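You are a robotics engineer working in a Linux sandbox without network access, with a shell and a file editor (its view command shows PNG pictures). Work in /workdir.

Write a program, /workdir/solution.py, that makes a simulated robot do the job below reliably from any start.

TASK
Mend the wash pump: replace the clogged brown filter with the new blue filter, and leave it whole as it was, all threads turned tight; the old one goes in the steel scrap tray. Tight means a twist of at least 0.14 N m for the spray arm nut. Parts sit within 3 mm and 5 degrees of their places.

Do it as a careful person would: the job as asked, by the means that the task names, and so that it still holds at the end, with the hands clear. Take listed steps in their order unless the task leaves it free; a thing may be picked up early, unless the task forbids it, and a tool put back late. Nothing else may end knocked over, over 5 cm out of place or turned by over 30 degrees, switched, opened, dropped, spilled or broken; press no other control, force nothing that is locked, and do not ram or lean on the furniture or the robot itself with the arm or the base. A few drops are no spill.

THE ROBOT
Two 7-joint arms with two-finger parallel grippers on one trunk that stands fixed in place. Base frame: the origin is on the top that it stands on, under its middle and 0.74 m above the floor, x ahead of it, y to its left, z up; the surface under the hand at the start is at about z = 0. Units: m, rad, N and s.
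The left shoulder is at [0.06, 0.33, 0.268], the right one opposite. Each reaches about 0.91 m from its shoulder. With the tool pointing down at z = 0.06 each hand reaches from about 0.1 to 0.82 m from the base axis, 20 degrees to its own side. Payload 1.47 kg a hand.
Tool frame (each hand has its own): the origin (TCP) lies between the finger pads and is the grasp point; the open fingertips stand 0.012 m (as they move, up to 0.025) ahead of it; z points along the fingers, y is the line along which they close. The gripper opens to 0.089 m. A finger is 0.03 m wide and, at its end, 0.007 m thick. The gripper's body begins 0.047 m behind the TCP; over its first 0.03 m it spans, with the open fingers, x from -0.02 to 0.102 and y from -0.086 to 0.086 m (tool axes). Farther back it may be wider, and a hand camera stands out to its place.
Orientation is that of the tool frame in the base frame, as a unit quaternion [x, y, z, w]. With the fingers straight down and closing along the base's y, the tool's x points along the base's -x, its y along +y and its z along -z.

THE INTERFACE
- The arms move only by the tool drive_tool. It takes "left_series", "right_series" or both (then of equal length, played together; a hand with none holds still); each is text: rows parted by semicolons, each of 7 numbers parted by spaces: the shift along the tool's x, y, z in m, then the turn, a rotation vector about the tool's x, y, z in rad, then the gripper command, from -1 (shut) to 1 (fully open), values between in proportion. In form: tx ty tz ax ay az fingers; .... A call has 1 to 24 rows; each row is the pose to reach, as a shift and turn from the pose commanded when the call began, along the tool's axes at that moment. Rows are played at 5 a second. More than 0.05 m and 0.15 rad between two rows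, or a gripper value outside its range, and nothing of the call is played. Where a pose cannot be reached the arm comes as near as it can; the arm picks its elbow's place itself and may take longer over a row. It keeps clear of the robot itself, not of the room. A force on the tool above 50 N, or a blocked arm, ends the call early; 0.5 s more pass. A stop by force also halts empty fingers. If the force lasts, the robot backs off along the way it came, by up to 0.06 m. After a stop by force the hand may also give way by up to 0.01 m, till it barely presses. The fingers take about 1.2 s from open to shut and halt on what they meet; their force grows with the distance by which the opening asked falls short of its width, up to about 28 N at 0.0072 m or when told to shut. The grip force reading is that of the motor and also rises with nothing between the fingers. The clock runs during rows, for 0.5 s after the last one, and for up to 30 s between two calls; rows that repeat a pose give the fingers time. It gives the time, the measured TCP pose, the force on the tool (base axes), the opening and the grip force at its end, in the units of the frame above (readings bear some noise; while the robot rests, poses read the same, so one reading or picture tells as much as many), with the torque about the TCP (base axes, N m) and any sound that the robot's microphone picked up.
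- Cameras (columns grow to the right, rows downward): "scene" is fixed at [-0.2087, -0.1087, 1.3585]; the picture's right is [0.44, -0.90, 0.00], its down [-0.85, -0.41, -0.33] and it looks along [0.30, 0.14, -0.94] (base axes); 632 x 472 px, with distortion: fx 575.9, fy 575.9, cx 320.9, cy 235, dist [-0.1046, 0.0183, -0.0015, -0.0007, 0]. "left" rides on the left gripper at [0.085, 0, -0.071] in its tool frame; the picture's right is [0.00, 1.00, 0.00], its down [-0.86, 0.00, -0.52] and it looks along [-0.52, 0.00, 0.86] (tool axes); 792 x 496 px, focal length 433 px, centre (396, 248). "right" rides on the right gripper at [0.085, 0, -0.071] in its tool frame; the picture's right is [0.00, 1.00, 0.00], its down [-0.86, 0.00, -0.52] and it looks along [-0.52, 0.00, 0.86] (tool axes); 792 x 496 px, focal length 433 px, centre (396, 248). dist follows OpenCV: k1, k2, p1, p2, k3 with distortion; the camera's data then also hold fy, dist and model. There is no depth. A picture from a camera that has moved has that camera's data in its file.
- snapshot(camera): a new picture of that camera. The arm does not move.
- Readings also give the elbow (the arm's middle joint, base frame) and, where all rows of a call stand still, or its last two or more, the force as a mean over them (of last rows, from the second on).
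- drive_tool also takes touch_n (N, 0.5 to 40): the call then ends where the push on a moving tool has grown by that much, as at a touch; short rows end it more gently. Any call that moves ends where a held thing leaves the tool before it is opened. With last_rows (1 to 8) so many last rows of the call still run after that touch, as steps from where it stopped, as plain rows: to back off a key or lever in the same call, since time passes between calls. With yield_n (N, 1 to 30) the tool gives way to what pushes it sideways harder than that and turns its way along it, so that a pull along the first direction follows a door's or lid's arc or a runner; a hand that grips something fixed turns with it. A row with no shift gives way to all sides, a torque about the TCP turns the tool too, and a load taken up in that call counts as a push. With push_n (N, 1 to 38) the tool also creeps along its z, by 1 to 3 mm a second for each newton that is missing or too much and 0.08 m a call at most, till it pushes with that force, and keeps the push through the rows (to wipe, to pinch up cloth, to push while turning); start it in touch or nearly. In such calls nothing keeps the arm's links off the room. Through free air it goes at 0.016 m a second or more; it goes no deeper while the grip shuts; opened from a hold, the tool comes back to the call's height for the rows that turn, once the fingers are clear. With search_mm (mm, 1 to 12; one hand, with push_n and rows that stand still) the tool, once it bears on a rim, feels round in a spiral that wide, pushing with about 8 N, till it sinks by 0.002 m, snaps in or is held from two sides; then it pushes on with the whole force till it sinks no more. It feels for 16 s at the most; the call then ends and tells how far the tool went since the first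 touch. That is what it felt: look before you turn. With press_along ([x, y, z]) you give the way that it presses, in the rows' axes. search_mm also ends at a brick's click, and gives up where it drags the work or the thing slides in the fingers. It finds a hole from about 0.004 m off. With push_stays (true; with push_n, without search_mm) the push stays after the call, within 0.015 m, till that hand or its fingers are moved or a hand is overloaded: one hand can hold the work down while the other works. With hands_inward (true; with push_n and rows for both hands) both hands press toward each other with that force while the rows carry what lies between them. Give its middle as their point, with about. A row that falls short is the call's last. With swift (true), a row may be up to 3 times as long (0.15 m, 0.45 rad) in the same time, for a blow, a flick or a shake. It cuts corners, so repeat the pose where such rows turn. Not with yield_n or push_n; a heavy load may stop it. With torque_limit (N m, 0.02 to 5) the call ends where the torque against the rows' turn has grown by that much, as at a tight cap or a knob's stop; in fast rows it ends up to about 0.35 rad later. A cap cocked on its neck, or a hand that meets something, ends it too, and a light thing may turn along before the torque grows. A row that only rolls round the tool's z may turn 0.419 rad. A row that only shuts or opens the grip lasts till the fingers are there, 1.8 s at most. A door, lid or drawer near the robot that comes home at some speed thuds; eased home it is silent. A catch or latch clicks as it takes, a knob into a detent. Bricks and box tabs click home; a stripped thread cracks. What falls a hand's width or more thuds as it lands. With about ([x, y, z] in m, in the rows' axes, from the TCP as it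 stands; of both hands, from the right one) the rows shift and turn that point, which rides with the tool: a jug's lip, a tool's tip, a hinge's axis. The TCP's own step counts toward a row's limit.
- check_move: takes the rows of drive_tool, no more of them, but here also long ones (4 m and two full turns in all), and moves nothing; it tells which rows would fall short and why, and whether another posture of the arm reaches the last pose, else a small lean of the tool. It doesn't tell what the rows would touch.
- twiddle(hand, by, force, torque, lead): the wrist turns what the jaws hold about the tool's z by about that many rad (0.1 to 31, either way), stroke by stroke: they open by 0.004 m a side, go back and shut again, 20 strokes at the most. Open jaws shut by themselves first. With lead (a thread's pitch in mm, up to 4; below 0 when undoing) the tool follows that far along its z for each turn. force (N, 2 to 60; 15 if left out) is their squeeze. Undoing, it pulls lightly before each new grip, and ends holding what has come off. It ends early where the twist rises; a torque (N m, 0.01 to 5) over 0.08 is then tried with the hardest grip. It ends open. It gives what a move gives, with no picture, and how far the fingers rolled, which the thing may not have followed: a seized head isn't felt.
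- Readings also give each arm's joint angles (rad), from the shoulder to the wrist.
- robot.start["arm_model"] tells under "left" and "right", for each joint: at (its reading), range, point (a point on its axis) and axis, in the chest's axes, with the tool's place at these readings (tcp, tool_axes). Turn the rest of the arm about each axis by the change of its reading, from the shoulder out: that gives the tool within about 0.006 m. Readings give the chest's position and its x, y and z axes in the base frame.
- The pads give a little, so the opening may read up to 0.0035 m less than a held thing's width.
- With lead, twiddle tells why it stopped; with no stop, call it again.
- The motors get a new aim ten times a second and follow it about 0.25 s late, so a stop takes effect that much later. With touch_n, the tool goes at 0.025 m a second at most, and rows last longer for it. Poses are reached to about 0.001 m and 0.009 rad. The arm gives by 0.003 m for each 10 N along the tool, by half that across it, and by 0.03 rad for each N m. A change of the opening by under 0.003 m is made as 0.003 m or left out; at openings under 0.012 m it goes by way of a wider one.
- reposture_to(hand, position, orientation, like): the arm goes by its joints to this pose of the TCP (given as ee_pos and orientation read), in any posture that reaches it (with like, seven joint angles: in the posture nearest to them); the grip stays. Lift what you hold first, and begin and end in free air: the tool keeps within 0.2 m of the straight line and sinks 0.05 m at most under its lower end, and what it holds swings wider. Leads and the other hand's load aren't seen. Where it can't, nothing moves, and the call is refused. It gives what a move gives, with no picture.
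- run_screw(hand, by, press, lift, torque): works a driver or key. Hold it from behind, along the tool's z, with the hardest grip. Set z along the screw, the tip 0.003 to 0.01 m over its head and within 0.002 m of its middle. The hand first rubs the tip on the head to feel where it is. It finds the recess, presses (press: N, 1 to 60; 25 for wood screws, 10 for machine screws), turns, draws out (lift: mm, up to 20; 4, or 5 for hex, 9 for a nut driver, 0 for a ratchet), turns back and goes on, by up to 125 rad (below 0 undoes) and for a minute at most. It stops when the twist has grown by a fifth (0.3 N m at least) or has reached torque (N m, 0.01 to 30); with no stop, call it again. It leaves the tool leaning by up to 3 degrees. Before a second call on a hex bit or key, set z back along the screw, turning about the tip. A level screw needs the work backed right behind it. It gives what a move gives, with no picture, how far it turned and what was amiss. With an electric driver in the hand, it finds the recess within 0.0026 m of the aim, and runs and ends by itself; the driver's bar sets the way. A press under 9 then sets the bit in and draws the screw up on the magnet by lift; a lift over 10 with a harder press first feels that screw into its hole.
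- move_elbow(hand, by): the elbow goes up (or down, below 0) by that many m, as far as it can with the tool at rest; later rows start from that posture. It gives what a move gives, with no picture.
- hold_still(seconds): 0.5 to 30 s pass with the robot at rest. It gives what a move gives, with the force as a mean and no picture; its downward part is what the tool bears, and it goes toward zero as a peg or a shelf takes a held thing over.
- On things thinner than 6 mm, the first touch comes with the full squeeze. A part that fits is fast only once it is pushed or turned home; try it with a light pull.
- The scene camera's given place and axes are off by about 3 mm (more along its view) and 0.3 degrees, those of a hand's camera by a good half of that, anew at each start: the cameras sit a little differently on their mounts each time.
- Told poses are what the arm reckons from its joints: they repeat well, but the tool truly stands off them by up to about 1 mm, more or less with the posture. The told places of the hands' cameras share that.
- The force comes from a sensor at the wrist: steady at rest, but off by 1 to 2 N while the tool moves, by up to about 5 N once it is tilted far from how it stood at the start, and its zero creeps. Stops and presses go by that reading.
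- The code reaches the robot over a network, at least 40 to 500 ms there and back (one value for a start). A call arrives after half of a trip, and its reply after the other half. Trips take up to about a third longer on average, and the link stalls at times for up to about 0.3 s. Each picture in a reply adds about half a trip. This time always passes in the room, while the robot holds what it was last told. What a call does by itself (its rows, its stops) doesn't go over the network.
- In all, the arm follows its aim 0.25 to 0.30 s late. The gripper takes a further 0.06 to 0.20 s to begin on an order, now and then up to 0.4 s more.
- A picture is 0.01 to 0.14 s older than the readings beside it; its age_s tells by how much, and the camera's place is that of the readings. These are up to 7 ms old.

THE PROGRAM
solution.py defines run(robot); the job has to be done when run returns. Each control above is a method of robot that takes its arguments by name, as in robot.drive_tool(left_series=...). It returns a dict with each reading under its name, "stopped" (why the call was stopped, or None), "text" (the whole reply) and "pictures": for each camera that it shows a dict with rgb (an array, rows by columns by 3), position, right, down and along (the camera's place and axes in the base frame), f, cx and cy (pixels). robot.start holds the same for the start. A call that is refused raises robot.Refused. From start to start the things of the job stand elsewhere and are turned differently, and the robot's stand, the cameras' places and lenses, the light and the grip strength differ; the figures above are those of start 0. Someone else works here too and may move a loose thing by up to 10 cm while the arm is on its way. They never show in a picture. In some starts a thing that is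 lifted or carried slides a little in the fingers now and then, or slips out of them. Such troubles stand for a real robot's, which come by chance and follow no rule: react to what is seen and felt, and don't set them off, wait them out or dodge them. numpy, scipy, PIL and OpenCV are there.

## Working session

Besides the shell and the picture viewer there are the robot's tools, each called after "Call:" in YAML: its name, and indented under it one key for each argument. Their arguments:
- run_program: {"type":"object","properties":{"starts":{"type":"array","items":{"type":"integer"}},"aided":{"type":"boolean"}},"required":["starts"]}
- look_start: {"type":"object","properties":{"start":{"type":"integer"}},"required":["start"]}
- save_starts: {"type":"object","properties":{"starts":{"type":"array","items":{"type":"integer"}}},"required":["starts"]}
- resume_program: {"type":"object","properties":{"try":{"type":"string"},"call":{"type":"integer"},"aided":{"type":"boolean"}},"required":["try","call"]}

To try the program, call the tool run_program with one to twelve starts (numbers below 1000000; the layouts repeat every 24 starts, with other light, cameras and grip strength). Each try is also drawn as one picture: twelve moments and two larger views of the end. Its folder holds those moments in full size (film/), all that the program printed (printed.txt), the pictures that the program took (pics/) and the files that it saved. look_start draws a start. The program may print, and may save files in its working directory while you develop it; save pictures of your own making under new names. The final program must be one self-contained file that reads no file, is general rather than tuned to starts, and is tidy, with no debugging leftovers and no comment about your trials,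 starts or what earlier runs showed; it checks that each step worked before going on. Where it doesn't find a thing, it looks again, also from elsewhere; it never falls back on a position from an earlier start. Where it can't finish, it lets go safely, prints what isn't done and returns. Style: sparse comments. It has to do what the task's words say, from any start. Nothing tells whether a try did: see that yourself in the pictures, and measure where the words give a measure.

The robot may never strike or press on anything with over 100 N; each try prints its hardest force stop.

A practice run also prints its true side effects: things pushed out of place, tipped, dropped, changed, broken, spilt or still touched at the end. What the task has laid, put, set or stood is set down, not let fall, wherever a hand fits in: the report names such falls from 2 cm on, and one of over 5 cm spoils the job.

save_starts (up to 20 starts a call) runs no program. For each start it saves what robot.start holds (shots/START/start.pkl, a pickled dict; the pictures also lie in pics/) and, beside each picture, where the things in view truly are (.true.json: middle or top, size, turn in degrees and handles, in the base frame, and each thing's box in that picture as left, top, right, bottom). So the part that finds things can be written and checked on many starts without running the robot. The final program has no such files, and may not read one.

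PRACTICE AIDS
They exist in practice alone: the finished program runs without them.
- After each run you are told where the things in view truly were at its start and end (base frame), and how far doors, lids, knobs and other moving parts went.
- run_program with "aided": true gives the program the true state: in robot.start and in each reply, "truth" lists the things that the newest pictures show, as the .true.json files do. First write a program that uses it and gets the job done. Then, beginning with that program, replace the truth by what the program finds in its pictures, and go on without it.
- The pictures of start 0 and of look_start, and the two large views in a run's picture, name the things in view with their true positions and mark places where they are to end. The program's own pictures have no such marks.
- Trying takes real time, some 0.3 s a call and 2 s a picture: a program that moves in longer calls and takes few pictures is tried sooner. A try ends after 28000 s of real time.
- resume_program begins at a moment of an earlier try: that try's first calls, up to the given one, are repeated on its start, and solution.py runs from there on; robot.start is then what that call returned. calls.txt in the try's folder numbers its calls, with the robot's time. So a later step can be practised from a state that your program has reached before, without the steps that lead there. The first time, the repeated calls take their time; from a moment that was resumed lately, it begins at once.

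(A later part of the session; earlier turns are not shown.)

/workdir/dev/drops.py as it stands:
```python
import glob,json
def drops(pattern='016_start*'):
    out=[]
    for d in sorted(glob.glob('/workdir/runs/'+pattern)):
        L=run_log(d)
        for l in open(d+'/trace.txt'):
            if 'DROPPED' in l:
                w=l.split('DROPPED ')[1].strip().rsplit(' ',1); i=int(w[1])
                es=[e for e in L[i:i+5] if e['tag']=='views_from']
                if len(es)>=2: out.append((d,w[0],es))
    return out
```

```bash
cd /workdir/dev; cat m6_job.py | head -330
```

```text
@dataclass(frozen=True)
class Grasp:
    tool: Pose       # in the part's frame
    width: float
    opening: float
    by_hub: bool
    upright: bool


class Job:
    STROKE = 2.1     # the wrist turns this far to either side of the radius
    TIGHT = 0.24     # N m, well over what is asked and under what turns the pump on the table

    def __init__(self, robot):
        self.robot = robot
        reading = dict(robot.start)
        self.hand, self.helper = Hand(robot, "left", reading), Hand(robot, "right", reading)
        self.scene = Scene(robot, self.hand, [self.hand.shoulder, self.helper.shoulder])
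        self.things = self.scene.things
        self.arm_yaw = 0.0
        self.gripped_width = 0.0
        self.blocked = []   # tool poses that the fingers couldn't get down to

    # Moving about

    def azimuth(self, pose):
        return self.hand.polar(pose)[1]

    def out_at(self, azimuth, radius, z, roll=0.0, lean=0.0):
        offset = [radius * np.cos(azimuth), radius * np.sin(azimuth), z]
        return Pose.tool(self.hand.shoulder * [1, 1, 0] + offset, azimuth + roll, lean)

    def over(self, pose, z, roll=0.0):
        return Pose.tool(pose.at_height(z).p, self.azimuth(pose) + roll)

    def check_hold(self):
        name = self.scene.held
        if name and self.hand.width < self.gripped_width - 0.005:
            self.things[name] = self.hand.pose @ self.scene.in_hand
            self.scene.held = None
            self.hand.rest(1.0)
            raise Trouble(f"the {name} slipped out of the fingers")

    def move(self, waypoints, within=0.0006, hand=None):
        hand = hand or self.hand
        stopped = hand.follow(waypoints)
        if not stopped:
            hand.settle(waypoints[-1], within)
        if hand is self.hand:
            self.check_hold()
        if stopped:
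            raise Trouble(f"the {hand.side} hand was stopped on its way: {stopped}")

    def feel_to(self, goal, force):
        touched = self.hand.feel_to(goal, force)
        self.check_hold()
        return touched

    def travel(self, goal, hand=None):
        hand = hand or self.hand
        outline = gripper_outline(max(hand.width, hand.opening))
        if hand is self.hand and self.scene.held:
            outline = np.vstack([outline, self.scene.in_hand.apply(part_outline(self.scene.held))])
        routes = plan_routes(hand, hand.pose, goal, outline, self.scene.terrain())
        route = next((route for route in routes[:5] if hand.can_follow(route)), None)
        if route is None:
            raise Trouble(f"there is no clear way for the {hand.side} hand")
        self.move(route, 0.002, hand)

    def rise_to(self, z):
        if self.hand.pose.p[2] < z:
            self.move([self.hand.pose.at_height(z)], within=0.01)

    def unwind(self):
        """Brings the elbow back on top if it has swung far round."""
        if abs(self.hand.read("joint angles")[2]) > 1.2:
            azimuth = self.azimuth(self.hand.pose)
            goal = self.out_at(azimuth, 0.46, 0.37)
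            self.travel(goal)
            self.hand.reposture(goal, like=[-azimuth, 0, 0, 1.7, 0, 1.4, 0])

    # Finding things

    def views_from(self, poses):
        views = []
        for pose in poses:
            try:
                self.travel(pose)
            except Trouble:
                continue
            views.append(self.scene.look())
        if not views:
            raise Trouble("the hand can't get to a place to look from")
        return views

    def sweep(self, wide):
        stops = (((-1.0, 0.5), (-0.6, 0.54), (-0.1, 0.5), (0.5, 0.46), (1.3, 0.36)) if wide
                 else ((1.0, 0.32), (0.3, 0.38), (-0.45, 0.38), (-1.1, 0.46)))
        return self.views_from([self.out_at(azimuth, radius, 0.36, lean=-0.35) for azimuth, radius in stops])

    def examine(self, name, near):
        radius, azimuth, *_ = self.hand.polar(near)
        views = self.views_from([self.out_at(azimuth, np.clip(radius, 0.21, 0.62), max(near.p[2], 0.01) + 0.2, roll)
                                 for roll in (1.6, 0, -1.6)])
        return self.scene.verify(name, views, near)

    def locate(self, name, views, near=None):
        scene = self.scene
        if name not in PARTS:
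            return scene.search(name, views, near)
        if scene.on_post(name) and not scene.confirm(PUMP, views, keep=False):
            scene.search(PUMP, views, near)
        return any(self.examine(name, suspect.pose) for suspect in scene.suspects(name, views, near, 0.18))

    def find_again(self, name):
        """Looks for a thing that isn't where it was: first round its last place, then over the whole table."""
        last = self.things[self.scene.lie(name)]
        radius, azimuth, *_ = self.hand.polar(last)
        self.rise_to(0.2)
        if not self.scene.held:
            self.hand.opening = FULL_OPENING
        views = self.views_from([self.out_at(azimuth + side * 0.06 / radius, np.clip(radius + 0.02, 0.26, 0.55), 0.33,
                                             side * 0.5, lean=-0.25) for side in (-1, 1)])
        if self.locate(name, views, last):
            return
        for wide in (False, True):
            views += self.sweep(wide)
            if self.locate(name, views):
                return
        raise Trouble(f"the {name} is nowhere to be seen")

    def survey(self):
        self.helper.follow([self.helper.pose.at_height(0.38), Pose.tool([0.36, -0.2, 0.38], 2.2),
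                            Pose.tool([0.34, -0.39, 0.33], 1.1)])
        self.rise_to(0.36)
        views, missing = [], [LEAFLET, PUMP, TRAY, NEW]
        for wide in (False, True):
            if missing:
                views += self.sweep(wide)
                missing = [name for name in missing if not self.scene.search(name, views)]
        if set(missing) - {LEAFLET}:
            raise Trouble(f"not found: {', '.join(missing)}")
        self.study_pump()
        for view in views:
            view.set_mount(self.scene.mount)
        self.scene.mark_bare(views)

    def study_pump(self):
        """Measures the pump from several sides, and with it how the camera sits on the hand."""
        scene = self.scene
        for name in (OLD, ARM, NUT):
            self.things[name] = self.things[PUMP].at_height(PARTS[name].seat)
        for _ in range(3):
            views = self.views_from([self.over(self.things[PUMP], z, roll)
                                     for z, roll in ((0.26, 0), (0.2, 1.9), (0.2, 0), (0.2, -1.9))])
            scene.calibrate(views)
            if all(scene.confirm(PUMP, [view], keep=False) for view in views) and scene.confirm(PUMP, views):
                break
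            self.find_again(PUMP)
        else:
            raise Trouble("the pump can't be measured")
        scene.update(ARM, fit(ARM, scene.guess_on_post(ARM, views), views, scene.solids(ARM), level=1e-5).pose)
        self.arm_yaw = self.things[ARM].yaw - self.things[PUMP].yaw

    # Taking a part

    def plan_grasp(self, name):
        """By the hub, upright and along the radius, or as near to that as the surroundings allow."""
        part, pose = PARTS[name], self.things[name]
        radial = wrap(self.azimuth(pose) - pose.yaw)
        headings = (sorted((0.0, np.pi), key=lambda heading: abs(wrap(heading - radial))) if name in BARS
                    else [radial + roll for roll in (0, 0.5, -0.5, 1, -1, 1.5, -1.5, 2, -2)])
        offsets = (0, 0.055, -0.055, 0.04, -0.04, 0.08, -0.08, 0.1, -0.1, 0.115, -0.115) if name in BARS else (0,)
        leans = (0, 0.1, -0.1, 0.2, -0.2, 0.3, -0.3, 0.4, -0.4, 0.5, -0.5)
        terrain = self.scene.terrain(name, *((PUMP, *PARTS) if self.scene.on_post(name) else ()))
        plays = ((0.016, 0.005), (0.008, 0.001))
        for (play, margin), offset, lean, heading in product(plays, offsets, leans, headings):
            width = part.blade if offset else part.width
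            grasp = Pose.tool([offset, 0, part.grip + 0.012 * abs(lean)], heading, lean)
            tool = pose @ grasp
            if any(all(difference(tool, other) < (0.012, 0.25)) for other in self.blocked):
                continue
            if self.hand.reaches(tool) and terrain.headroom(tool.apply(gripper_outline(width + play)), margin) > 0:
                return Grasp(grasp, width, width + play, by_hub=not offset, upright=not lean)
        raise Trouble(f"the {name} lies where the hand can't take it")

    def still_there(self, name, keep=True):
        """Looks at a part on the way to it, and searches for it if it has gone."""
        scene = self.scene
        views = [scene.look()]
        if scene.on_post(name):
            if name == NUT:
                name = PUMP
            elif keep:
                scene.confirm(PUMP, views)
        if scene.confirm(name, views, keep, level=0.02 if keep else 0.001):
            return True
        self.find_again(name)
        return False

    def approach(self, name, grasp, look_closely):
        """Brings the open fingers round the part, looking on the way; False if it has been moved meanwhile."""
        self.hand.opening = FULL_OPENING
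        self.travel(self.things[name] @ grasp.tool.shifted(0.09 * UP))
        if not self.still_there(name):
            return False
        self.hand.opening = grasp.opening
        self.move([self.things[name] @ grasp.tool.shifted(0.045 * UP)])
        if look_closely and not self.still_there(name, keep=grasp.by_hub):
            return False
        tool = self.things[name] @ grasp.tool
        self.hand.settle(self.things[name] @ grasp.tool.shifted(0.045 * UP))
        if self.feel_to(tool, 4) and self.hand.error(tool)[0] > 0.004:
            if not self.scene.on_post(name):
                self.blocked.append(tool)
            self.find_again(name)
            return False
        return not look_closely or self.still_there(name, keep=False)

    def grip(self, name, width):
        opening = self.hand.opening
        self.hand.set_opening(0)
        self.gripped_width = self.hand.width
        if abs(self.gripped_width - width) > 0.004:
            self.hand.set_opening(opening)
            raise Trouble(f"the fingers didn't close on the {name}")

    def hold(self, name):
        """Notes that the part now rides with the hand, in the middle between the fingers."""
        in_hand = self.hand.pose.inverse() @ self.things[name]
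        self.scene.held, self.scene.in_hand = name, in_hand.shifted([0, -in_hand.p[1], 0])

    def take(self, name):
        """Grips a part as it lies and lifts it; gives the grasp."""
        scene, hand = self.scene, self.hand
        self.unwind()
        look_closely = True
        for _ in range(4):
            name = scene.lie(name)
            before, grasp = self.things[name], self.plan_grasp(name)
            if self.approach(name, grasp, look_closely):
                break
            # A part that is found again in the same place just shows badly from close by.
            look_closely = apart(before, self.things[scene.lie(name)]) > 0.005
        else:
            raise Trouble(f"the {name} can't be got at")
        self.blocked.clear()
        self.grip(name, grasp.width)
        on_post = scene.on_post(name)
        if name == NUT and on_post:
            self.unscrew()
        self.hold(name)
        rise = STUD_TOP + 0.015 - self.things[name].p[2] if on_post else 0.03
        if self.feel_to(hand.pose.shifted(rise * UP), 9):
            self.let_go()
            raise Trouble(f"the {name} doesn't come free")
        if name == NUT and on_post:
            hand.raise_elbow()
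        scene.look()
        return grasp

    def fetch(self, name):
        """Takes a part by its hub and right way up. One that lies awkwardly is laid on a free place first."""
        for _ in range(5):
            grasp = self.take(name)
            if grasp.by_hub and (name != ARM or self.scene.arm_upright):
                return
            if grasp.by_hub and grasp.upright:
                self.turn_over()
            self.lay_down()
            self.find_again(name)
        raise Trouble(f"the {name} can't be gripped properly")

    # Turning the spray arm over

    def meeting_place(self):
        """Where the spray arm's middle can be held out to the helper, and the helper's pose at its tip."""
        terrain, outline = self.scene.terrain(), gripper_outline(0.05)
        for z in np.arange(0.28, 0.42, 0.02):
            place = self.out_at(-0.1, 0.26, z)
            middle = Pose.flat(*place.p, self.helper.polar(place)[1])
            tip = middle @ Pose.tool([-0.11, 0, 0], 0, lean=-np.pi / 2)
            points = [tip.backed(back).spun(roll).apply(outline) for roll in (-1.6, 0, 1.6) for back in (0, 0.1)]
            if terrain.headroom(np.vstack([*points, middle.apply(part_outline(ARM)) - 0.03 * UP]), 0.02) > 0.02:
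                return middle, tip
        raise Trouble("there is no room to turn the spray arm over")

    def turn_over(self):
        """The helper takes the held spray arm by a tip, rolls it until its nozzles are up and gives it back."""
        scene, helper = self.scene, self.helper
        if scene.in_hand.R[0, 0] < 0:
            scene.in_hand = scene.in_hand.spun(np.pi)
        middle, tip = self.meeting_place()
        place = middle.shifted(-PARTS[scene.held].height / 2 * UP)
        self.travel(self.tool_at(place))
        scene.look()
        self.move([self.tool_at(place)], within=0.001)
        across = 0.0 if scene.held == TOPPLED else -np.pi / 2
        with self.helper_out():
            self.travel(tip.backed(0.06), helper)
            self.move([tip.backed(0.06).spun(across), tip.spun(across)], 0.001, helper)
            helper.set_opening(0)
            self.check_hold()
            if abs(helper.width - PARTS[TOPPLED].blade) > 0.005:
                raise Trouble("the right hand didn't get hold of the spray arm")
            self.let_go()
            self.roll_upright(middle, tip)
            self.take_back()

    @contextmanager
    def helper_out(self):
        """Points the helper ahead for a while. It tips in its shoulder's plane, or else its wrist would flip."""
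        helper = self.helper
        rest, foot = helper.pose, helper.shoulder * [1, 1, 0]
        down, ahead = Pose.tool(foot + [0.45, 0, 0.38], 0), Pose.tool(foot + [0.6, 0, 0.38], 0, lean=-np.pi / 2)
        helper.opening = 0.05
        helper.follow([down])
        helper.raise_elbow()
        helper.follow([ahead])
        try:
            yield
        finally:
            helper.set_opening(0.05)
            clear = helper.pose.backed(0.06)
            helper.follow([clear, Pose.tool(clear.p, np.arctan2(clear.R[1, 2], clear.R[0, 2]), lean=-np.pi / 2)])
            self.travel(ahead, helper)
            helper.raise_elbow()
            helper.follow([down, rest])

    def roll_upright(self, middle, tip):
```

```bash
cd /workdir/dev; cat m6_job.py | tail -n +331
```

```text
        scene = self.scene
        for way in ([tip.spun(-np.pi / 2)], [tip, tip.spun(np.pi / 2)]):
            self.move(way, 0.001, self.helper)
            scene.update(ARM, middle.shifted(-PARTS[ARM].height / 2 * UP))
            views = [scene.look()]
            if not scene.confirm(ARM, views, reach=0.01, rise=0.006, tilt=0.06):
                raise Trouble("the spray arm isn't seen in the right hand")
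            scene.arm_upright = scene.shows_nozzles(views)
            if scene.arm_upright:
                return

    def take_back(self):
        part = PARTS[ARM]
        tool = self.things[ARM] @ Pose.tool(part.grip * UP, 0)
        self.hand.opening = part.width + 0.024
        self.move([tool.shifted(0.045 * UP)], within=0.001)
        self.feel_to(tool, 4)
        self.grip(ARM, part.width)
        self.hold(ARM)

    # Setting a part down

    def parking_place(self, name):
        """A free, well seen place on the table near the pump, with room for the hand."""
        tool = self.scene.in_hand.inverse()
        footprint = part_outline(name)
        outline = np.vstack([tool.apply(gripper_outline(PARTS[name].width + 0.025)), footprint])
        outline[:, 2] = np.maximum(outline[:, 2], 0.002)
        cells = self.scene.cells[self.scene.bare]
        offset = cells[:, :2] - self.hand.shoulder[:2]
        radius, azimuth = np.hypot(*offset.T), np.arctan2(offset[:, 1], offset[:, 0])
        distance = np.linalg.norm(cells - self.things[PUMP].p, axis=1)
        terrain, places = self.scene.terrain(), []
        for yaw in np.arange(24) * np.pi / 12:
            spin, roll = Pose.flat(0, 0, 0, yaw), abs(wrap(yaw + tool.yaw - azimuth))
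            usable = (radius > 0.24) & (radius < 0.55) & (roll < 1.9) & (offset[:, 0] > 0.05)
            usable &= np.hypot(*(offset + spin.apply(tool.p)[:2]).T) > 0.22
            points = cells[usable][:, None] + spin.apply(outline)
            crowding = sum(terrain.headroom(points, margin) < 0 for margin in (0.03, 0.045))
            unseen = 1 - self.scene.bare_share(points[:, -len(footprint):])
            cost = (distance + 0.08 * roll + 1.5 * np.maximum(0.3 - radius, 0))[usable] + 0.06 * crowding + 2 * unseen
            cost[(terrain.headroom(points, 0.018) < 0) | (unseen > 0.3)] = np.inf
            if np.isfinite(cost).any():
                places.append((cost.min(), spin.shifted(cells[usable][cost.argmin()])))
        if not places:
            raise Trouble(f"there is no free place for the {name}")
        return min(places, key=lambda place: place[0])[1]

    def place_on(self, name, base):
        """Where the held part is to rest in the tray or on the pump, turned so that the hand gets there."""
        pose = self.things[base].at_height(TRAY_FLOOR if base == TRAY else PARTS[name].seat)
        tool = self.scene.in_hand.inverse()
        radial = self.azimuth(pose) - (pose @ tool).yaw
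        yaws = self.arm_yaw + np.array([0, np.pi]) if name == ARM else radial + np.array([0, 0.8, -0.8, 1.6, -1.6])
        place = next((pose.spun(yaw) for yaw in yaws if self.hand.reaches(pose.spun(yaw) @ tool)), None)
        if place is None or (name == NUT and tool.tilt < np.pi - 0.05):
            raise Trouble(f"the {name} has to be gripped anew")
        return place

    def tool_at(self, place):
        return place @ self.scene.in_hand.inverse()

    def height_of_held(self):
        return (self.hand.pose @ self.scene.in_hand).p[2]

    def lower(self, place):
        """Lowers the held part until it bears; gives how far that is above its place."""
        self.feel_to(self.hand.pose.at_height(self.tool_at(place).p[2] - 0.005), 4)
        return self.height_of_held() - place.p[2]

    def comes_down(self, place):
        tolerance = 0.018 if self.scene.held == TOPPLED else 0.008
        return any(self.lower(place) < tolerance for _ in range(2))

    def release(self):
        if not self.hand.opening:
            self.hand.set_opening(self.hand.width + 0.018)

    def let_go(self):
        self.things[self.scene.held] = (self.hand.pose @ self.scene.in_hand).levelled()
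        self.scene.held = None
        self.release()
        self.move([self.hand.pose.shifted(0.08 * UP)], within=0.005)

    def lay_down(self):
        name = self.scene.held
        place = self.parking_place(name)
        self.travel(self.tool_at(place).shifted(0.025 * UP))
        self.scene.look()
        self.move([self.tool_at(place).shifted(0.025 * UP)], within=0.002)
        if not self.comes_down(place):
            self.scene.bare &= np.linalg.norm(self.scene.cells - place.p, axis=2) > 0.05
            raise Trouble(f"something is in the way under the {name}")
        self.let_go()
        self.things[name] = self.things[name].at_height(0.0)

    def park(self, name):
        self.lay_down()
        if not self.scene.confirm(name, [self.scene.look()]):
            self.find_again(name)

    def bring_over(self, name, base, z):
        """Holds the part at height z right over its place on the base, and gives that place."""
        for _ in range(4):
            self.travel(self.tool_at(self.place_on(name, base).at_height(z)))
            if self.scene.confirm(base, [self.scene.look()]):
                place = self.place_on(name, base)
                self.move([self.tool_at(place.at_height(z))], within=0.0004)
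                return place
            self.find_again(base)
        raise Trouble(f"the {base} can't be made out")

    def scrap(self, name):
        place = self.bring_over(name, TRAY, TRAY_RIM + 0.02)
        if not self.comes_down(place):
            raise Trouble(f"the {name} doesn't go down into the tray")
        self.let_go()
        if not self.scene.confirm(name, [self.scene.look()], rise=0.003):
            self.find_again(name)
        if not self.scene.in_tray(name):
            raise Trouble(f"the {name} isn't in the tray")

    def thread_on(self, name, depth, tolerance):
        """Lowers the held part over the post until its underside is at the given height."""
        place = self.bring_over(name, PUMP, STUD_TOP + 0.014).at_height(depth)
        for attempt in range(4):
            if self.lower(place) < tolerance:
                return
            self.scene.look()
            if self.height_of_held() - depth < tolerance:
                return
            if attempt % 2:
                self.hand.feel_for_hole()
                self.check_hold()
        self.feel_to(self.tool_at(place.at_height(STUD_TOP + 0.014)), 9)
        raise Trouble(f"the {name} doesn't go over the post")

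    def seat(self, name):
        self.thread_on(name, PARTS[name].seat, 0.003)
        self.let_go()
        if not self.is_seated(name, [self.scene.look()], rise=0.004):
            raise Trouble(f"the {name} doesn't sit right")

    def is_seated(self, name, views, **limits):
        if not (self.scene.confirm(PUMP, views) and self.scene.confirm(name, views, **limits)):
            return False
        place = self.things[PUMP].inverse() @ self.things[name]
        askew = abs(wrap(2 * (place.yaw - self.arm_yaw))) / 2 if name == ARM else 0.0
        return np.hypot(*place.p[:2]) < 0.0028 and abs(place.p[2] - PARTS[name].seat) < 0.003 and askew < 0.06

    # The nut

    def regrip(self, roll):
        """Opens, turns the wrist back, centres it on the stud and grips the nut again."""
        hand = self.hand
        hand.set_opening(0.052)
        hand.roll(hand.polar(hand.pose)[2] - roll)
        self.scene.confirm(PUMP, [self.scene.look()])
        hand.settle(self.over(self.things[PUMP], self.things[NUT].p[2] + PARTS[NUT].grip, roll))
        self.grip(NUT, PARTS[NUT].width)

    def turn_nut(self, angle, **options):
        """Turns the gripped nut, inwards if the angle is positive, and follows its thread."""
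        before = self.hand.polar(self.hand.pose)[2]
        stopped = self.hand.roll(angle, angle / (2 * np.pi) * PITCH, **options)
        turned = before - self.hand.polar(self.hand.pose)[2]
        height = self.things[NUT].p[2] - turned / (2 * np.pi) * PITCH
        self.things[NUT] = self.things[NUT].at_height(np.clip(height, PARTS[NUT].seat, STUD_TOP))
        return stopped

    def unscrew(self):
        hand = self.hand
        for _ in range(20):
            self.turn_nut(hand.polar(hand.pose)[2] - self.STROKE)
            if not hand.feel_to(hand.pose.shifted(0.004 * UP), 4, 0.002):
                self.things[NUT] = self.things[PUMP].at_height(hand.pose.p[2] - PARTS[NUT].grip)
                return
            self.regrip(-self.STROKE)
        raise Trouble("the nut doesn't come off")

    def draw_tight(self):
        """Turns on in small steps; whether the twist rose to that of a tight nut."""
        twists = [0.0]
        for _ in range(25):
            self.hand.roll(0.02)
            twists.append(self.hand.read("wrist_torque")[2])
            if np.mean(twists[-2:]) > self.TIGHT:
                return True
        return False

    def screw_on(self, name):
        hand, seat = self.hand, PARTS[name].seat
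        self.thread_on(name, STUD_TOP - 0.003, 0.002)
        self.things[name], self.scene.held = self.things[PUMP].at_height(STUD_TOP - 0.003), None
        for _ in range(20):
            if self.turn_nut(hand.polar(hand.pose)[2] + self.STROKE, torque_limit=0.15) and self.draw_tight():
                break
            self.regrip(self.STROKE)
        else:
            raise Trouble("the nut doesn't get tight")
        hand.set_opening(0.06)
        self.move([hand.pose.shifted(0.08 * UP)], within=0.005)
        if self.things[name].p[2] > seat + 0.002:
            raise Trouble("the nut went tight before it was down")

    # The job

    def transfer(self, name, deliver, attempts=7):
        for attempt in range(attempts):
            try:
                if attempt:
                    if self.scene.held:
                        self.lay_down()
                    self.release()
                    self.find_again(name)
                self.fetch(name)
                return deliver(name)
            except Trouble as trouble:
                if attempt == attempts - 1:
                    raise
                print(f"Trying again: {trouble}.")

    def inspect(self):
        scene = self.scene
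        views = self.views_from([self.over(self.things[TRAY], 0.2)])
        if not (scene.confirm(OLD, views, rise=0.003) and scene.in_tray(OLD)):
            self.find_again(TRAY)
            self.find_again(OLD)
            if not scene.in_tray(OLD):
                self.transfer(OLD, self.scrap)
        views = self.views_from([self.over(self.things[PUMP], 0.23, roll) for roll in (-0.6, 0.6)])
        self.things[NEW] = self.things[PUMP].at_height(PARTS[NEW].seat)
        if not self.is_seated(NEW, views):
            raise Trouble("the blue filter isn't seen in its place")
        arm = fit(ARM, self.things[ARM], views, scene.solids(ARM), level=1e-5)
        if abs(wrap(2 * (arm.pose.yaw - self.things[PUMP].yaw - self.arm_yaw))) / 2 > np.radians(5):
            raise Trouble("the spray arm has turned")

    def withdraw(self):
        """Sets down what is held and takes the open hand up."""
        hand = self.hand
        with suppress(Trouble, self.robot.Refused):
            if self.scene.held:
                self.lay_down()
        with suppress(Trouble, self.robot.Refused):
            if self.scene.held:
                hand.feel_to(hand.pose.at_height(0.02), 4)
            self.release()
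            hand.follow([hand.pose.at_height(max(hand.pose.p[2], 0.3))])

    def steps(self):
        return [
            ("find the pump, the tray and the blue filter", self.survey),
            ("take the nut off", lambda: self.transfer(NUT, self.park)),
            ("take the spray arm off", lambda: self.transfer(ARM, self.park)),
            ("put the brown filter in the tray", lambda: self.transfer(OLD, self.scrap)),
            ("fit the blue filter", lambda: self.transfer(NEW, self.seat)),
            ("refit the spray arm", lambda: self.transfer(ARM, self.seat)),
            ("screw the nut tight", lambda: self.transfer(NUT, self.screw_on)),
            ("check the result", self.inspect),
        ]


def run(robot):
    job = Job(robot)
    steps = job.steps()
    try:
        while steps:
            steps[0][1]()
            steps.pop(0)
        print("The pump has its new filter, the nut is tight and the old filter is in the tray.")
    except (Trouble, robot.Refused) as trouble:
        print(f"Stopped: {trouble}. Not done: {'; '.join(title for title, _ in steps)}.")
    job.withdraw()
```

```bash
cd /workdir/dev; cat m1_base.py m2_hand.py m3_plan.py
```

```text
"""Replaces the wash pump's filter: nut off, spray arm off, filters swapped, all put back and tightened."""
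from contextlib import contextmanager, suppress
from dataclasses import dataclass
from itertools import product

import cv2
import numpy as np
from scipy.spatial.transform import Rotation

UP = np.array([0.0, 0.0, 1.0])
FULL_OPENING = 0.0887

NUT, ARM, OLD, NEW = "nut", "spray arm", "brown filter", "blue filter"
PUMP, TRAY, LEAFLET = "pump", "tray", "leaflet"
# On its side the spray arm has another outline and is gripped differently, so it goes by another name.
TOPPLED = "toppled spray arm"
ROUND, BARS = (NUT, OLD, NEW), (ARM, TOPPLED)


@dataclass(frozen=True)
class Part:
    width: float        # across the hub that is gripped
    height: float
    radius: float       # greatest reach from the axis
    grip: float         # height of the grasp point over the underside
    seat: float = 0.0   # height of the underside on the pump
    blade: float = 0.0  # width across a blade


PARTS = {
    NUT: Part(0.038, 0.020, 0.019, 0.026, 0.100),
    ARM: Part(0.042, 0.022, 0.120, 0.026, 0.076, blade=0.0235),
    OLD: Part(0.040, 0.030, 0.065, 0.033, 0.046),
    NEW: Part(0.040, 0.030, 0.065, 0.033, 0.046),
    TOPPLED: Part(0.022, 0.042, 0.120, 0.043, blade=0.016),
}
DECK, STUD_TOP, PITCH = 0.050, 0.113, 0.00175
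TRAY_HALF, TRAY_RIM, TRAY_FLOOR = 0.095, 0.022, 0.004
LEAFLET_HALF, LEAFLET_FOOT, LEAFLET_RIDGE, LEAFLET_TOP = 0.21, 0.0965, 0.045, 0.265


class Trouble(Exception):
    """A step didn't work out."""


def wrap(angle):
    return (angle + np.pi) % (2 * np.pi) - np.pi


def turn(vector):
    return Rotation.from_rotvec(vector).as_matrix()


def rotvec(matrix):
    return Rotation.from_matrix(matrix).as_rotvec()


def unit(vector):
    return vector / np.linalg.norm(vector)


def swing(a, b):
    """The shortest rotation that takes the unit vector a to b."""
    axis = np.cross(a, b)
    sine = np.linalg.norm(axis)
    if sine < 1e-9:
        return np.eye(3) if a @ b > 0 else turn([np.pi, 0, 0])
    return turn(axis / sine * np.arctan2(sine, a @ b))


def ring(radius, z, count, start=0.0, end=2 * np.pi):
    a = start + (np.arange(count) + 0.5) * (end - start) / count
    return np.c_[radius * np.cos(a), radius * np.sin(a), np.full(count, z)]


@dataclass(frozen=True)
class Pose:
    """A frame. A thing's origin is the middle of its underside, its x lies along its length."""
    p: np.ndarray
    R: np.ndarray

    @staticmethod
    def flat(x, y, z=0.0, yaw=0.0):
        return Pose(np.array([x, y, z], float), turn(yaw * UP))

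    @staticmethod
    def tool(p, heading, lean=0.0):
        """Fingers down, camera towards heading; lean tips the fingers away from the camera's side."""
        return Pose(np.array(p, float), turn(heading * UP) @ np.diag([1.0, -1.0, -1.0]) @ turn([0, -lean, 0]))

    def __matmul__(self, other):
        return Pose(self.p + self.R @ other.p, self.R @ other.R)

    def inverse(self):
        return Pose(-self.R.T @ self.p, self.R.T)

    def apply(self, points):
        return points @ self.R.T + self.p

    def shifted(self, by):
        return Pose(self.p + by, self.R)

    def at_height(self, z):
        return self.shifted((z - self.p[2]) * UP)

    def levelled(self):
        return Pose.flat(*self.p, self.yaw)

    def backed(self, distance):
        return self.shifted(-distance * self.R[:, 2])

    def spun(self, angle):
        return self @ Pose.flat(0, 0, 0, angle)

    @property
    def yaw(self):
        return np.arctan2(self.R[1, 0], self.R[0, 0])

    @property
    def tilt(self):
        return np.arccos(np.clip(self.R[2, 2], -1, 1))


def apart(a, b):
    return np.linalg.norm(a.p[:2] - b.p[:2])


def difference(a, b):
    """The distance and the angle between two poses."""
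    return np.array([np.linalg.norm(a.p - b.p), np.linalg.norm(rotvec(a.R.T @ b.R))])


class Hand:
    """One arm, moved by poses in the base frame. The arms share their latest reading."""

    def __init__(self, robot, side, reading):
        self.robot, self.side, self.reading = robot, side, reading
        self.shoulder = np.add(robot.start["arm_model"][side]["point"][0], robot.start["chest position"])
        self.opening = FULL_OPENING

    def read(self, name):
        return np.array(self.reading[f"{self.side}_{name}"], float)

    @property
    def pose(self):
        return Pose(self.read("ee_pos"), Rotation.from_quat(self.read("orientation")).as_matrix())

    @property
    def width(self):
        return float(self.read("gripper_width"))

    def polar(self, pose):
        """Radius, azimuth, heading off the radius (about the last joint's angle) and the tool's lean."""
        d = pose.p[:2] - self.shoulder[:2]
        azimuth = np.arctan2(d[1], d[0])
        heading = np.arctan2(-pose.R[1, 1], -pose.R[0, 1]) - np.pi / 2
        lean = rotvec(Pose.tool(pose.p, heading).R.T @ pose.R)
        return np.hypot(*d), azimuth, wrap(heading - azimuth), lean

    def reaches(self, pose, roll_limit=2.3):
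        flange = pose.p - 0.247 * pose.R[:, 2] - self.shoulder
        along = flange @ pose.R[:, 2]
        across = np.sqrt(max(flange @ flange - along ** 2, 0.0))
        _, azimuth, roll, _ = self.polar(pose)
        return 0.141 < np.hypot(along, across - 0.076) < 0.61 and abs(roll) <= roll_limit and abs(azimuth) < 2.4

    def series(self, rows):
        fingers = 2 * self.opening / FULL_OPENING - 1
        text = ";".join(" ".join(f"{v:.5f}" for v in (*row, fingers)) for row in rows)
        return {f"{self.side}_series": text}

    def rows_to(self, poses):
        back, rows, last = self.pose.inverse(), [], np.zeros(3)
        for pose in poses:
            relative = back @ pose
            spin = rotvec(relative.R)
            last = spin - 2 * np.pi * unit(spin) if np.linalg.norm(spin - last) > np.pi else spin
            rows.append(np.r_[relative.p, last])
        return rows

    def play(self, rows, **options):
        self.reading.update(self.robot.drive_tool(**self.series(rows), **options))
        return self.reading["stopped"]

    def follow(self, waypoints, step=0.03, **options):
        """Goes through the waypoints; returns why it was stopped, or None."""
        todo = list(waypoints)
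        while todo:
            poses, last = [], self.pose
            while todo and len(poses) < 24:
                shift, spin = todo[0].p - last.p, rotvec(last.R.T @ todo[0].R)
                count = max(1, np.ceil(max(np.linalg.norm(shift) / step, np.linalg.norm(spin) / 0.13)))
                last = Pose(last.p + shift / count, last.R @ turn(spin / count))
                poses.append(last)
                if count == 1:
                    todo.pop(0)
            if self.play(self.rows_to(poses), **options):
                return self.reading["stopped"]
        return None

    def error(self, goal):
        return difference(self.pose, goal)

    def settle(self, goal, within=0.0006):
        for _ in range(3):
            shift, spin = self.error(goal)
            if shift < within and spin < 12 * within:
                return
            if shift > 0.02 or spin > 0.1:
                break
            self.follow([goal])
        if self.error(goal)[0] > max(0.003, within):
            raise Trouble(f"the {self.side} hand fell short of its pose")

    def can_follow(self, waypoints):
        picks = np.unique(np.linspace(0, len(waypoints) - 1, 12).round().astype(int))
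        reply = self.robot.check_move(**self.series(self.rows_to([waypoints[i] for i in picks])))
        return "fall short" not in reply["text"]

    def feel_to(self, goal, force, step=0.005):
        """Moves slowly to the goal; True if it met something first."""
        return bool(self.follow([goal], step, touch_n=force))

    def roll(self, angle, feed=0.0, step=0.4, **options):
        count = int(np.ceil(abs(angle) / step))
        return self.play([np.array([0, 0, feed, 0, 0, angle]) * k / count for k in range(1, count + 1)], **options)

    def set_opening(self, opening):
        self.opening = min(opening, FULL_OPENING)
        self.play([np.zeros(6)])

    def feel_for_hole(self):
        self.play([np.zeros(6)], push_n=6, search_mm=4, press_along=list(-self.pose.R[2]))

    def raise_elbow(self):
        self.reading.update(self.robot.move_elbow(hand=self.side, by=0.2))

    def reposture(self, pose, like):
        orientation = Rotation.from_matrix(pose.R).as_quat()
        self.reading.update(self.robot.reposture_to(hand=self.side, position=list(pose.p),
                                                    orientation=list(orientation), like=like))

    def rest(self, seconds=0.5):
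        self.reading.update(self.robot.hold_still(seconds=seconds))


def cylinder(radius, z0, z1):
    return np.vstack([ring(radius, z0, 16), ring(radius, z1, 16)])


def box(xs, ys, zs):
    return np.array([(x, y, z) for x in xs for y in ys for z in zs], float)


FILTER_SOLIDS = [cylinder(0.065, 0, 0.005), cylinder(0.020, 0, 0.030)]
SOLIDS = {
    NUT: [cylinder(0.019, 0, 0.020)],
    ARM: [cylinder(0.021, 0, 0.022), box((-0.12, 0.12), (-0.012, 0.012), (0.004, 0.018))],
    OLD: FILTER_SOLIDS,
    NEW: FILTER_SOLIDS,
    TOPPLED: [box((-0.021, 0.021), (-0.011, 0.011), (0, 0.042)), box((-0.12, 0.12), (-0.008, 0.008), (0.008, 0.034))],
    PUMP: [box((-0.097, 0.097), (-0.08, 0.08), (0, 0.045)), cylinder(0.007, 0, STUD_TOP)],
    TRAY: [],
    LEAFLET: [np.array([(x, y, z) for x in (-LEAFLET_HALF, LEAFLET_HALF)
                        for y, z in ((-LEAFLET_FOOT, 0), (LEAFLET_RIDGE, LEAFLET_TOP), (LEAFLET_FOOT, 0))])],
}


def finger_solids(opening):
    half = opening / 2
    reach = 0.024 - 0.012 * (opening / FULL_OPENING) ** 2
    return [np.vstack([box((-0.015, 0.015), (side * half, side * (half + 0.007)), [reach]),
                       box((-0.016, 0.016), (side * half, side * (half + 0.016)), [-0.045])]) for side in (-1, 1)]


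def gripper_outline(opening):
    """Points on the gripper's lower and outer faces, in the tool frame."""
    half = opening / 2
    profile = [(half + 0.007, 0.023), (half, 0.023), (half + 0.013, 0.0), (half + 0.022, -0.02),
               (half + 0.042, -0.047), (half + 0.042, -0.08)]
    fingers = [(x, side * y, z) for y, z in profile for side in (-1, 1) for x in (-0.016, 0.016)]
    camera = [(x, y, z) for x, z in ((0.03, -0.047), (0.065, -0.047), (0.102, -0.047), (0.112, -0.085))
              for y in (-0.022, 0.022)]
    return np.vstack([fingers, camera, ring(0.05, -0.08, 8), ring(0.07, -0.2, 8)])


def part_outline(name):
    if name in BARS:
        return np.array([(x, y, 0.0) for x in np.linspace(-0.12, 0.12, 11) for y in (-0.012, 0.012)])
    radius = PARTS[name].radius
    return np.vstack([ring(radius, 0, 16 if radius > 0.03 else 6), ring(radius / 2, 0, 7), np.zeros((1, 3))])


class Terrain:
    """The things on the table and the robot's own feet, as heights that the hand has to stay above."""
    WALL = 9.0

    def __init__(self, things, shoulders, skip=()):
        self.things = {name: pose for name, pose in things.items() if name not in skip}
        self.shoulders = shoulders

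    def height(self, points, margin):
        x, y = points[..., 0], points[..., 1]
        top = np.zeros(x.shape)

        def raise_to(inside, z):
            np.maximum(top, np.where(inside, z, 0.0), out=top)

        for shoulder in self.shoulders:
            radius = np.hypot(x - shoulder[0], y - shoulder[1])
            raise_to(radius < 0.064 + margin, 0.03)
            raise_to(radius < 0.048 + margin, self.WALL)
        raise_to((x < 0.08 + margin) & (abs(y) < 0.045 + margin), 0.16)
        raise_to((x < 0.035 + margin) & (abs(y) < 0.035 + margin), self.WALL)
        for name, pose in self.things.items():
            cos, sin = np.cos(pose.yaw), np.sin(pose.yaw)
            u = (x - pose.p[0]) * cos + (y - pose.p[1]) * sin
            v = (y - pose.p[1]) * cos - (x - pose.p[0]) * sin
            radius = np.hypot(u, v) - margin
            if name == PUMP:
                raise_to((abs(u) < 0.098 + margin) & (abs(v) < 0.082 + margin), DECK)
                raise_to((u < 0.146 + margin) & (u > -0.128 - margin) & (abs(v) < 0.04 + margin), DECK)
                raise_to(radius < 0.012, STUD_TOP)
            elif name == TRAY:
                extent = np.maximum(abs(u), abs(v))
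                raise_to(extent < TRAY_HALF, TRAY_FLOOR)
                raise_to(abs(extent - TRAY_HALF + 0.004) < 0.004 + margin, TRAY_RIM)
            elif name == LEAFLET:
                slack = margin + 0.01
                front = (v + LEAFLET_FOOT + slack) / (LEAFLET_FOOT + LEAFLET_RIDGE)
                back = (LEAFLET_FOOT + slack - v) / (LEAFLET_FOOT - LEAFLET_RIDGE)
                slope = np.minimum(np.minimum(front, back), 1.0)
                raise_to((abs(u) < LEAFLET_HALF + slack) & (slope > 0), LEAFLET_TOP * slope + 0.01)
            else:
                for solid in SOLIDS[name]:
                    long, wide = solid[:, :2].max(axis=0) + margin
                    inside = (abs(u) < long) & (abs(v) < wide) & (radius < np.hypot(*solid[0, :2]))
                    raise_to(inside, pose.apply(solid)[:, 2].max())
        return top

    def headroom(self, points, margin):
        """By how much the lowest of the points clears what is under it."""
        return (points[..., 2] - self.height(points, margin)).min(axis=-1)


def arch(along, floor):
    """The lowest line without dips that stays on or above floor."""
    hull = []
    for point in zip(along, floor):
        while len(hull) > 1 and ((hull[-1][0] - hull[-2][0]) * (point[1] - hull[-2][1])
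                                 >= (hull[-1][1] - hull[-2][1]) * (point[0] - hull[-2][0])):
            hull.pop()
        hull.append(point)
    return np.interp(along, *np.transpose(hull))


def plan_routes(hand, start, goal, outline, terrain, margin=0.012, clearance=0.015):
    """Paths round the hand's shoulder that clear the terrain, the lowest and shortest first."""
    (r0, a0, roll0, lean0), (r1, a1, roll1, lean1) = hand.polar(start), hand.polar(goal)
    length = np.hypot(r1 - r0, (a1 - a0) * (r0 + r1) / 2) + 0.1 * abs(a1 + roll1 - a0 - roll0)
    along = np.linspace(0, 1, int(length / 0.012) + 3)
    routes = []
    for bow in (0.0, -0.03, 0.03, -0.06, 0.07) if length > 0.1 else (0.0,):
        for early in (1.0, 0.5, 2.0) if abs(roll1 - roll0) > 0.5 else (1.0,):
            poses = []
            for t in along:
                radius, azimuth = r0 + (r1 - r0) * t + bow * np.sin(np.pi * t), a0 + (a1 - a0) * t
                s = t ** early if early >= 1 else 1 - (1 - t) ** (1 / early)
                p = hand.shoulder * [1, 1, 0] + radius * np.array([np.cos(azimuth), np.sin(azimuth), 0])
                pose = Pose.tool(p, azimuth + roll0 + (roll1 - roll0) * s)
                poses.append(Pose(p, pose.R @ turn(lean0 + (lean1 - lean0) * t)))
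            floor = clearance - terrain.headroom(np.array([pose.apply(outline) for pose in poses]), margin)
            if floor[1:-1].max() > 0.42:
                continue
            floor[0], floor[-1] = max(start.p[2], floor[1]), max(goal.p[2], floor[-2])
            heights = arch(along, floor)
            while heights.max() < 0.42 and not all(hand.reaches(pose.at_height(z), np.pi)
                                                   for pose, z in zip(poses[1:-1], heights[1:-1])):
                heights = heights + 0.02
            if heights.max() < 0.43:
                path = [pose.at_height(z) for pose, z in zip(poses, heights)]
                routes.append((heights.max() + heights.mean() + 0.2 * abs(bow) + 0.002 * (early != 1), path))
    return [thin_out(path) + [goal] for _, path in sorted(routes, key=lambda route: route[0])]


def thin_out(path):
    kept = [path[0]]
    for pose, following in zip(path[1:], path[2:]):
        if any(difference(kept[-1], following) > (0.029, 0.125)):
            kept.append(pose)
    return kept + [path[-1]]
```

```bash
cd /workdir/dev; cat mont.py; python mont.py /tmp/m102.png 3 ../runs/029_start102/pics/0{06,10,14,17,21,24,28,31,35}_left.png; cat t0.py; cat t12.py; ls
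```

```text
import sys, cv2, numpy as np, glob
def mont(files, out, cols=3, scale=0.66):
    ims=[]
    for f in files:
        im=cv2.imread(f) if isinstance(f,str) else f
        im=cv2.resize(im,(int(792*scale),int(496*scale)),interpolation=cv2.INTER_AREA)
        if isinstance(f,str): cv2.putText(im,'/'.join(f.split('/')[-2:])[4:-4],(4,14),0,0.45,(0,0,255),1)
        ims.append(im)
    while len(ims)%cols: ims.append(np.zeros_like(ims[0]))
    cv2.imwrite(out,np.vstack([np.hstack(ims[i:i+cols]) for i in range(0,len(ims),cols)]))
if __name__=='__main__':
    mont(sys.argv[3:],sys.argv[1],int(sys.argv[2]))
exec(open('/workdir/dev/data.py').read())
for m in ('m3_plan','m4_see'): exec(open(f'/workdir/dev/{m}.py').read())
import time
np.set_printoptions(suppress=True, precision=1, linewidth=200)
ROBOT=[cylinder(0.05,0,0.28)+[0.06,y,0] for y in (.33,-.33)]+[cylinder(0.064,0,0.015)+[0.06,y,0] for y in (.33,-.33)]+[box((-.04,.08),(-.045,.045),(0,.16))]
def view_of(e, mount=np.zeros(6), held=True):
    s=[e['tool'].apply(p) for p in finger_solids(e['width'])]
    if e['held'] and held: s+=[e['things'][e['held']].apply(p) for p in SOLIDS[e['held']]]
    return View(picture(e), s, mount)
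def solids_of(things, skip):
    return ROBOT+[things[n].apply(p) for n in things if n not in skip for p in SOLIDS[n]]
def overlay(e, v, name, pose, solids, im=None, reach=0.002):
    if im is None:
        im=picture(e)['rgb'][:,:,::-1].copy()
        m=v.clear(solids,pose.p[2]+EDGES[name][0].points[0,2]); cs,_=cv2.findContours(m.astype(np.uint8),cv2.RETR_LIST,cv2.CHAIN_APPROX_SIMPLE); cv2.drawContours(im,cs,-1,(255,255,0),1)
    f=v.match(EDGES[name],pose,solids,reach); r=v.misfit(f,pose)
    for row,u,rr in zip(f,v.project(pose.apply(f[:,:3])),r):
        cv2.circle(im,tuple(int(a) for a in u.round()),1,(0,255,0) if row[7]>.5 and abs(rr)<2 else (0,0,255),-1)
    return im
exec(open('t0.py').read()); exec(open('drops.py').read()); exec(open('m5_scene.py').read())
import sys
np.set_printoptions(precision=1)
SH=[np.array([.06,.33,.268]),np.array([.06,-.33,.268])]
def scene_of(e):
    s=Scene(None,None,SH); s.things.update({n:Pose(np.array(p),np.array(R)) for n,(p,R) in e['believed'].items()}); return s
def centre(n,p): return p.apply(np.array([0,0,PARTS[n].height/2]))
if __name__=='__main__':
  for d,name,es in drops():
    if name not in sys.argv[1:]: continue
    t0=time.time()
    tr=[t for e in es for t in e['truth'] if NAMES.get(t['name'])==name][-1]
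    sc=scene_of(es[0]); V=[view_of(e,np.array(e['mount'])) for e in es]
    S=sc.suspects(name,V[:2],sc.things[name],.16)
    err=lambda n,p:np.linalg.norm(centre(n,p)-tr['centre'])*1000
    line=f"{d[-2:]} z{tr['centre'][2]} t{tr['tilt']:3d} | "+'; '.join(f'{s.name[:5]} s{s.support:.2f} e{err(s.name,s.pose):.0f}' for s in S)
    if len(V)>2:
        ok=sc.verify(name,V[2:],Pose.flat(*tr['centre'])); n=sc.lie(name)
        line+=f" | {ok} {n} e{err(n,sc.things[n]):.1f} t{np.degrees(sc.things[n].tilt):.0f} up {sc.arm_upright}"
    print(line,'%.1fs'%(time.time()-t0),flush=True)
aided.py
base0.py
build.sh
cal.pkl
data.py
drop1.py
drop2.py
drops.py
e1.py
e2.py
e3.py
e4.py
e5.py
e6.py
e7.py
e8.py
ed1.py
ed2.py
ed3.py
ed4.py
ed5.py
exp1.py
keep
kin.py
m1_base.py
m2_hand.py
m3_plan.py
m4_see.py
m5_scene.py
m6_job.py
mkres.py
mont.py
mounts.pkl
o1.txt
o2.txt
o3.txt
plan.py
res.py
spy.py
sub.py
t0.py
t1.py
t10.py
t11.py
t12.py
t13.py
t14.py
t15.py
t16.py
t17.py
t18.py
t19.py
t2.py
t20.py
t21.py
t22.py
t23.py
t3.py
t4.py
t5.py
t6.py
t7.py
t8.py
t9.py
vis.py
```

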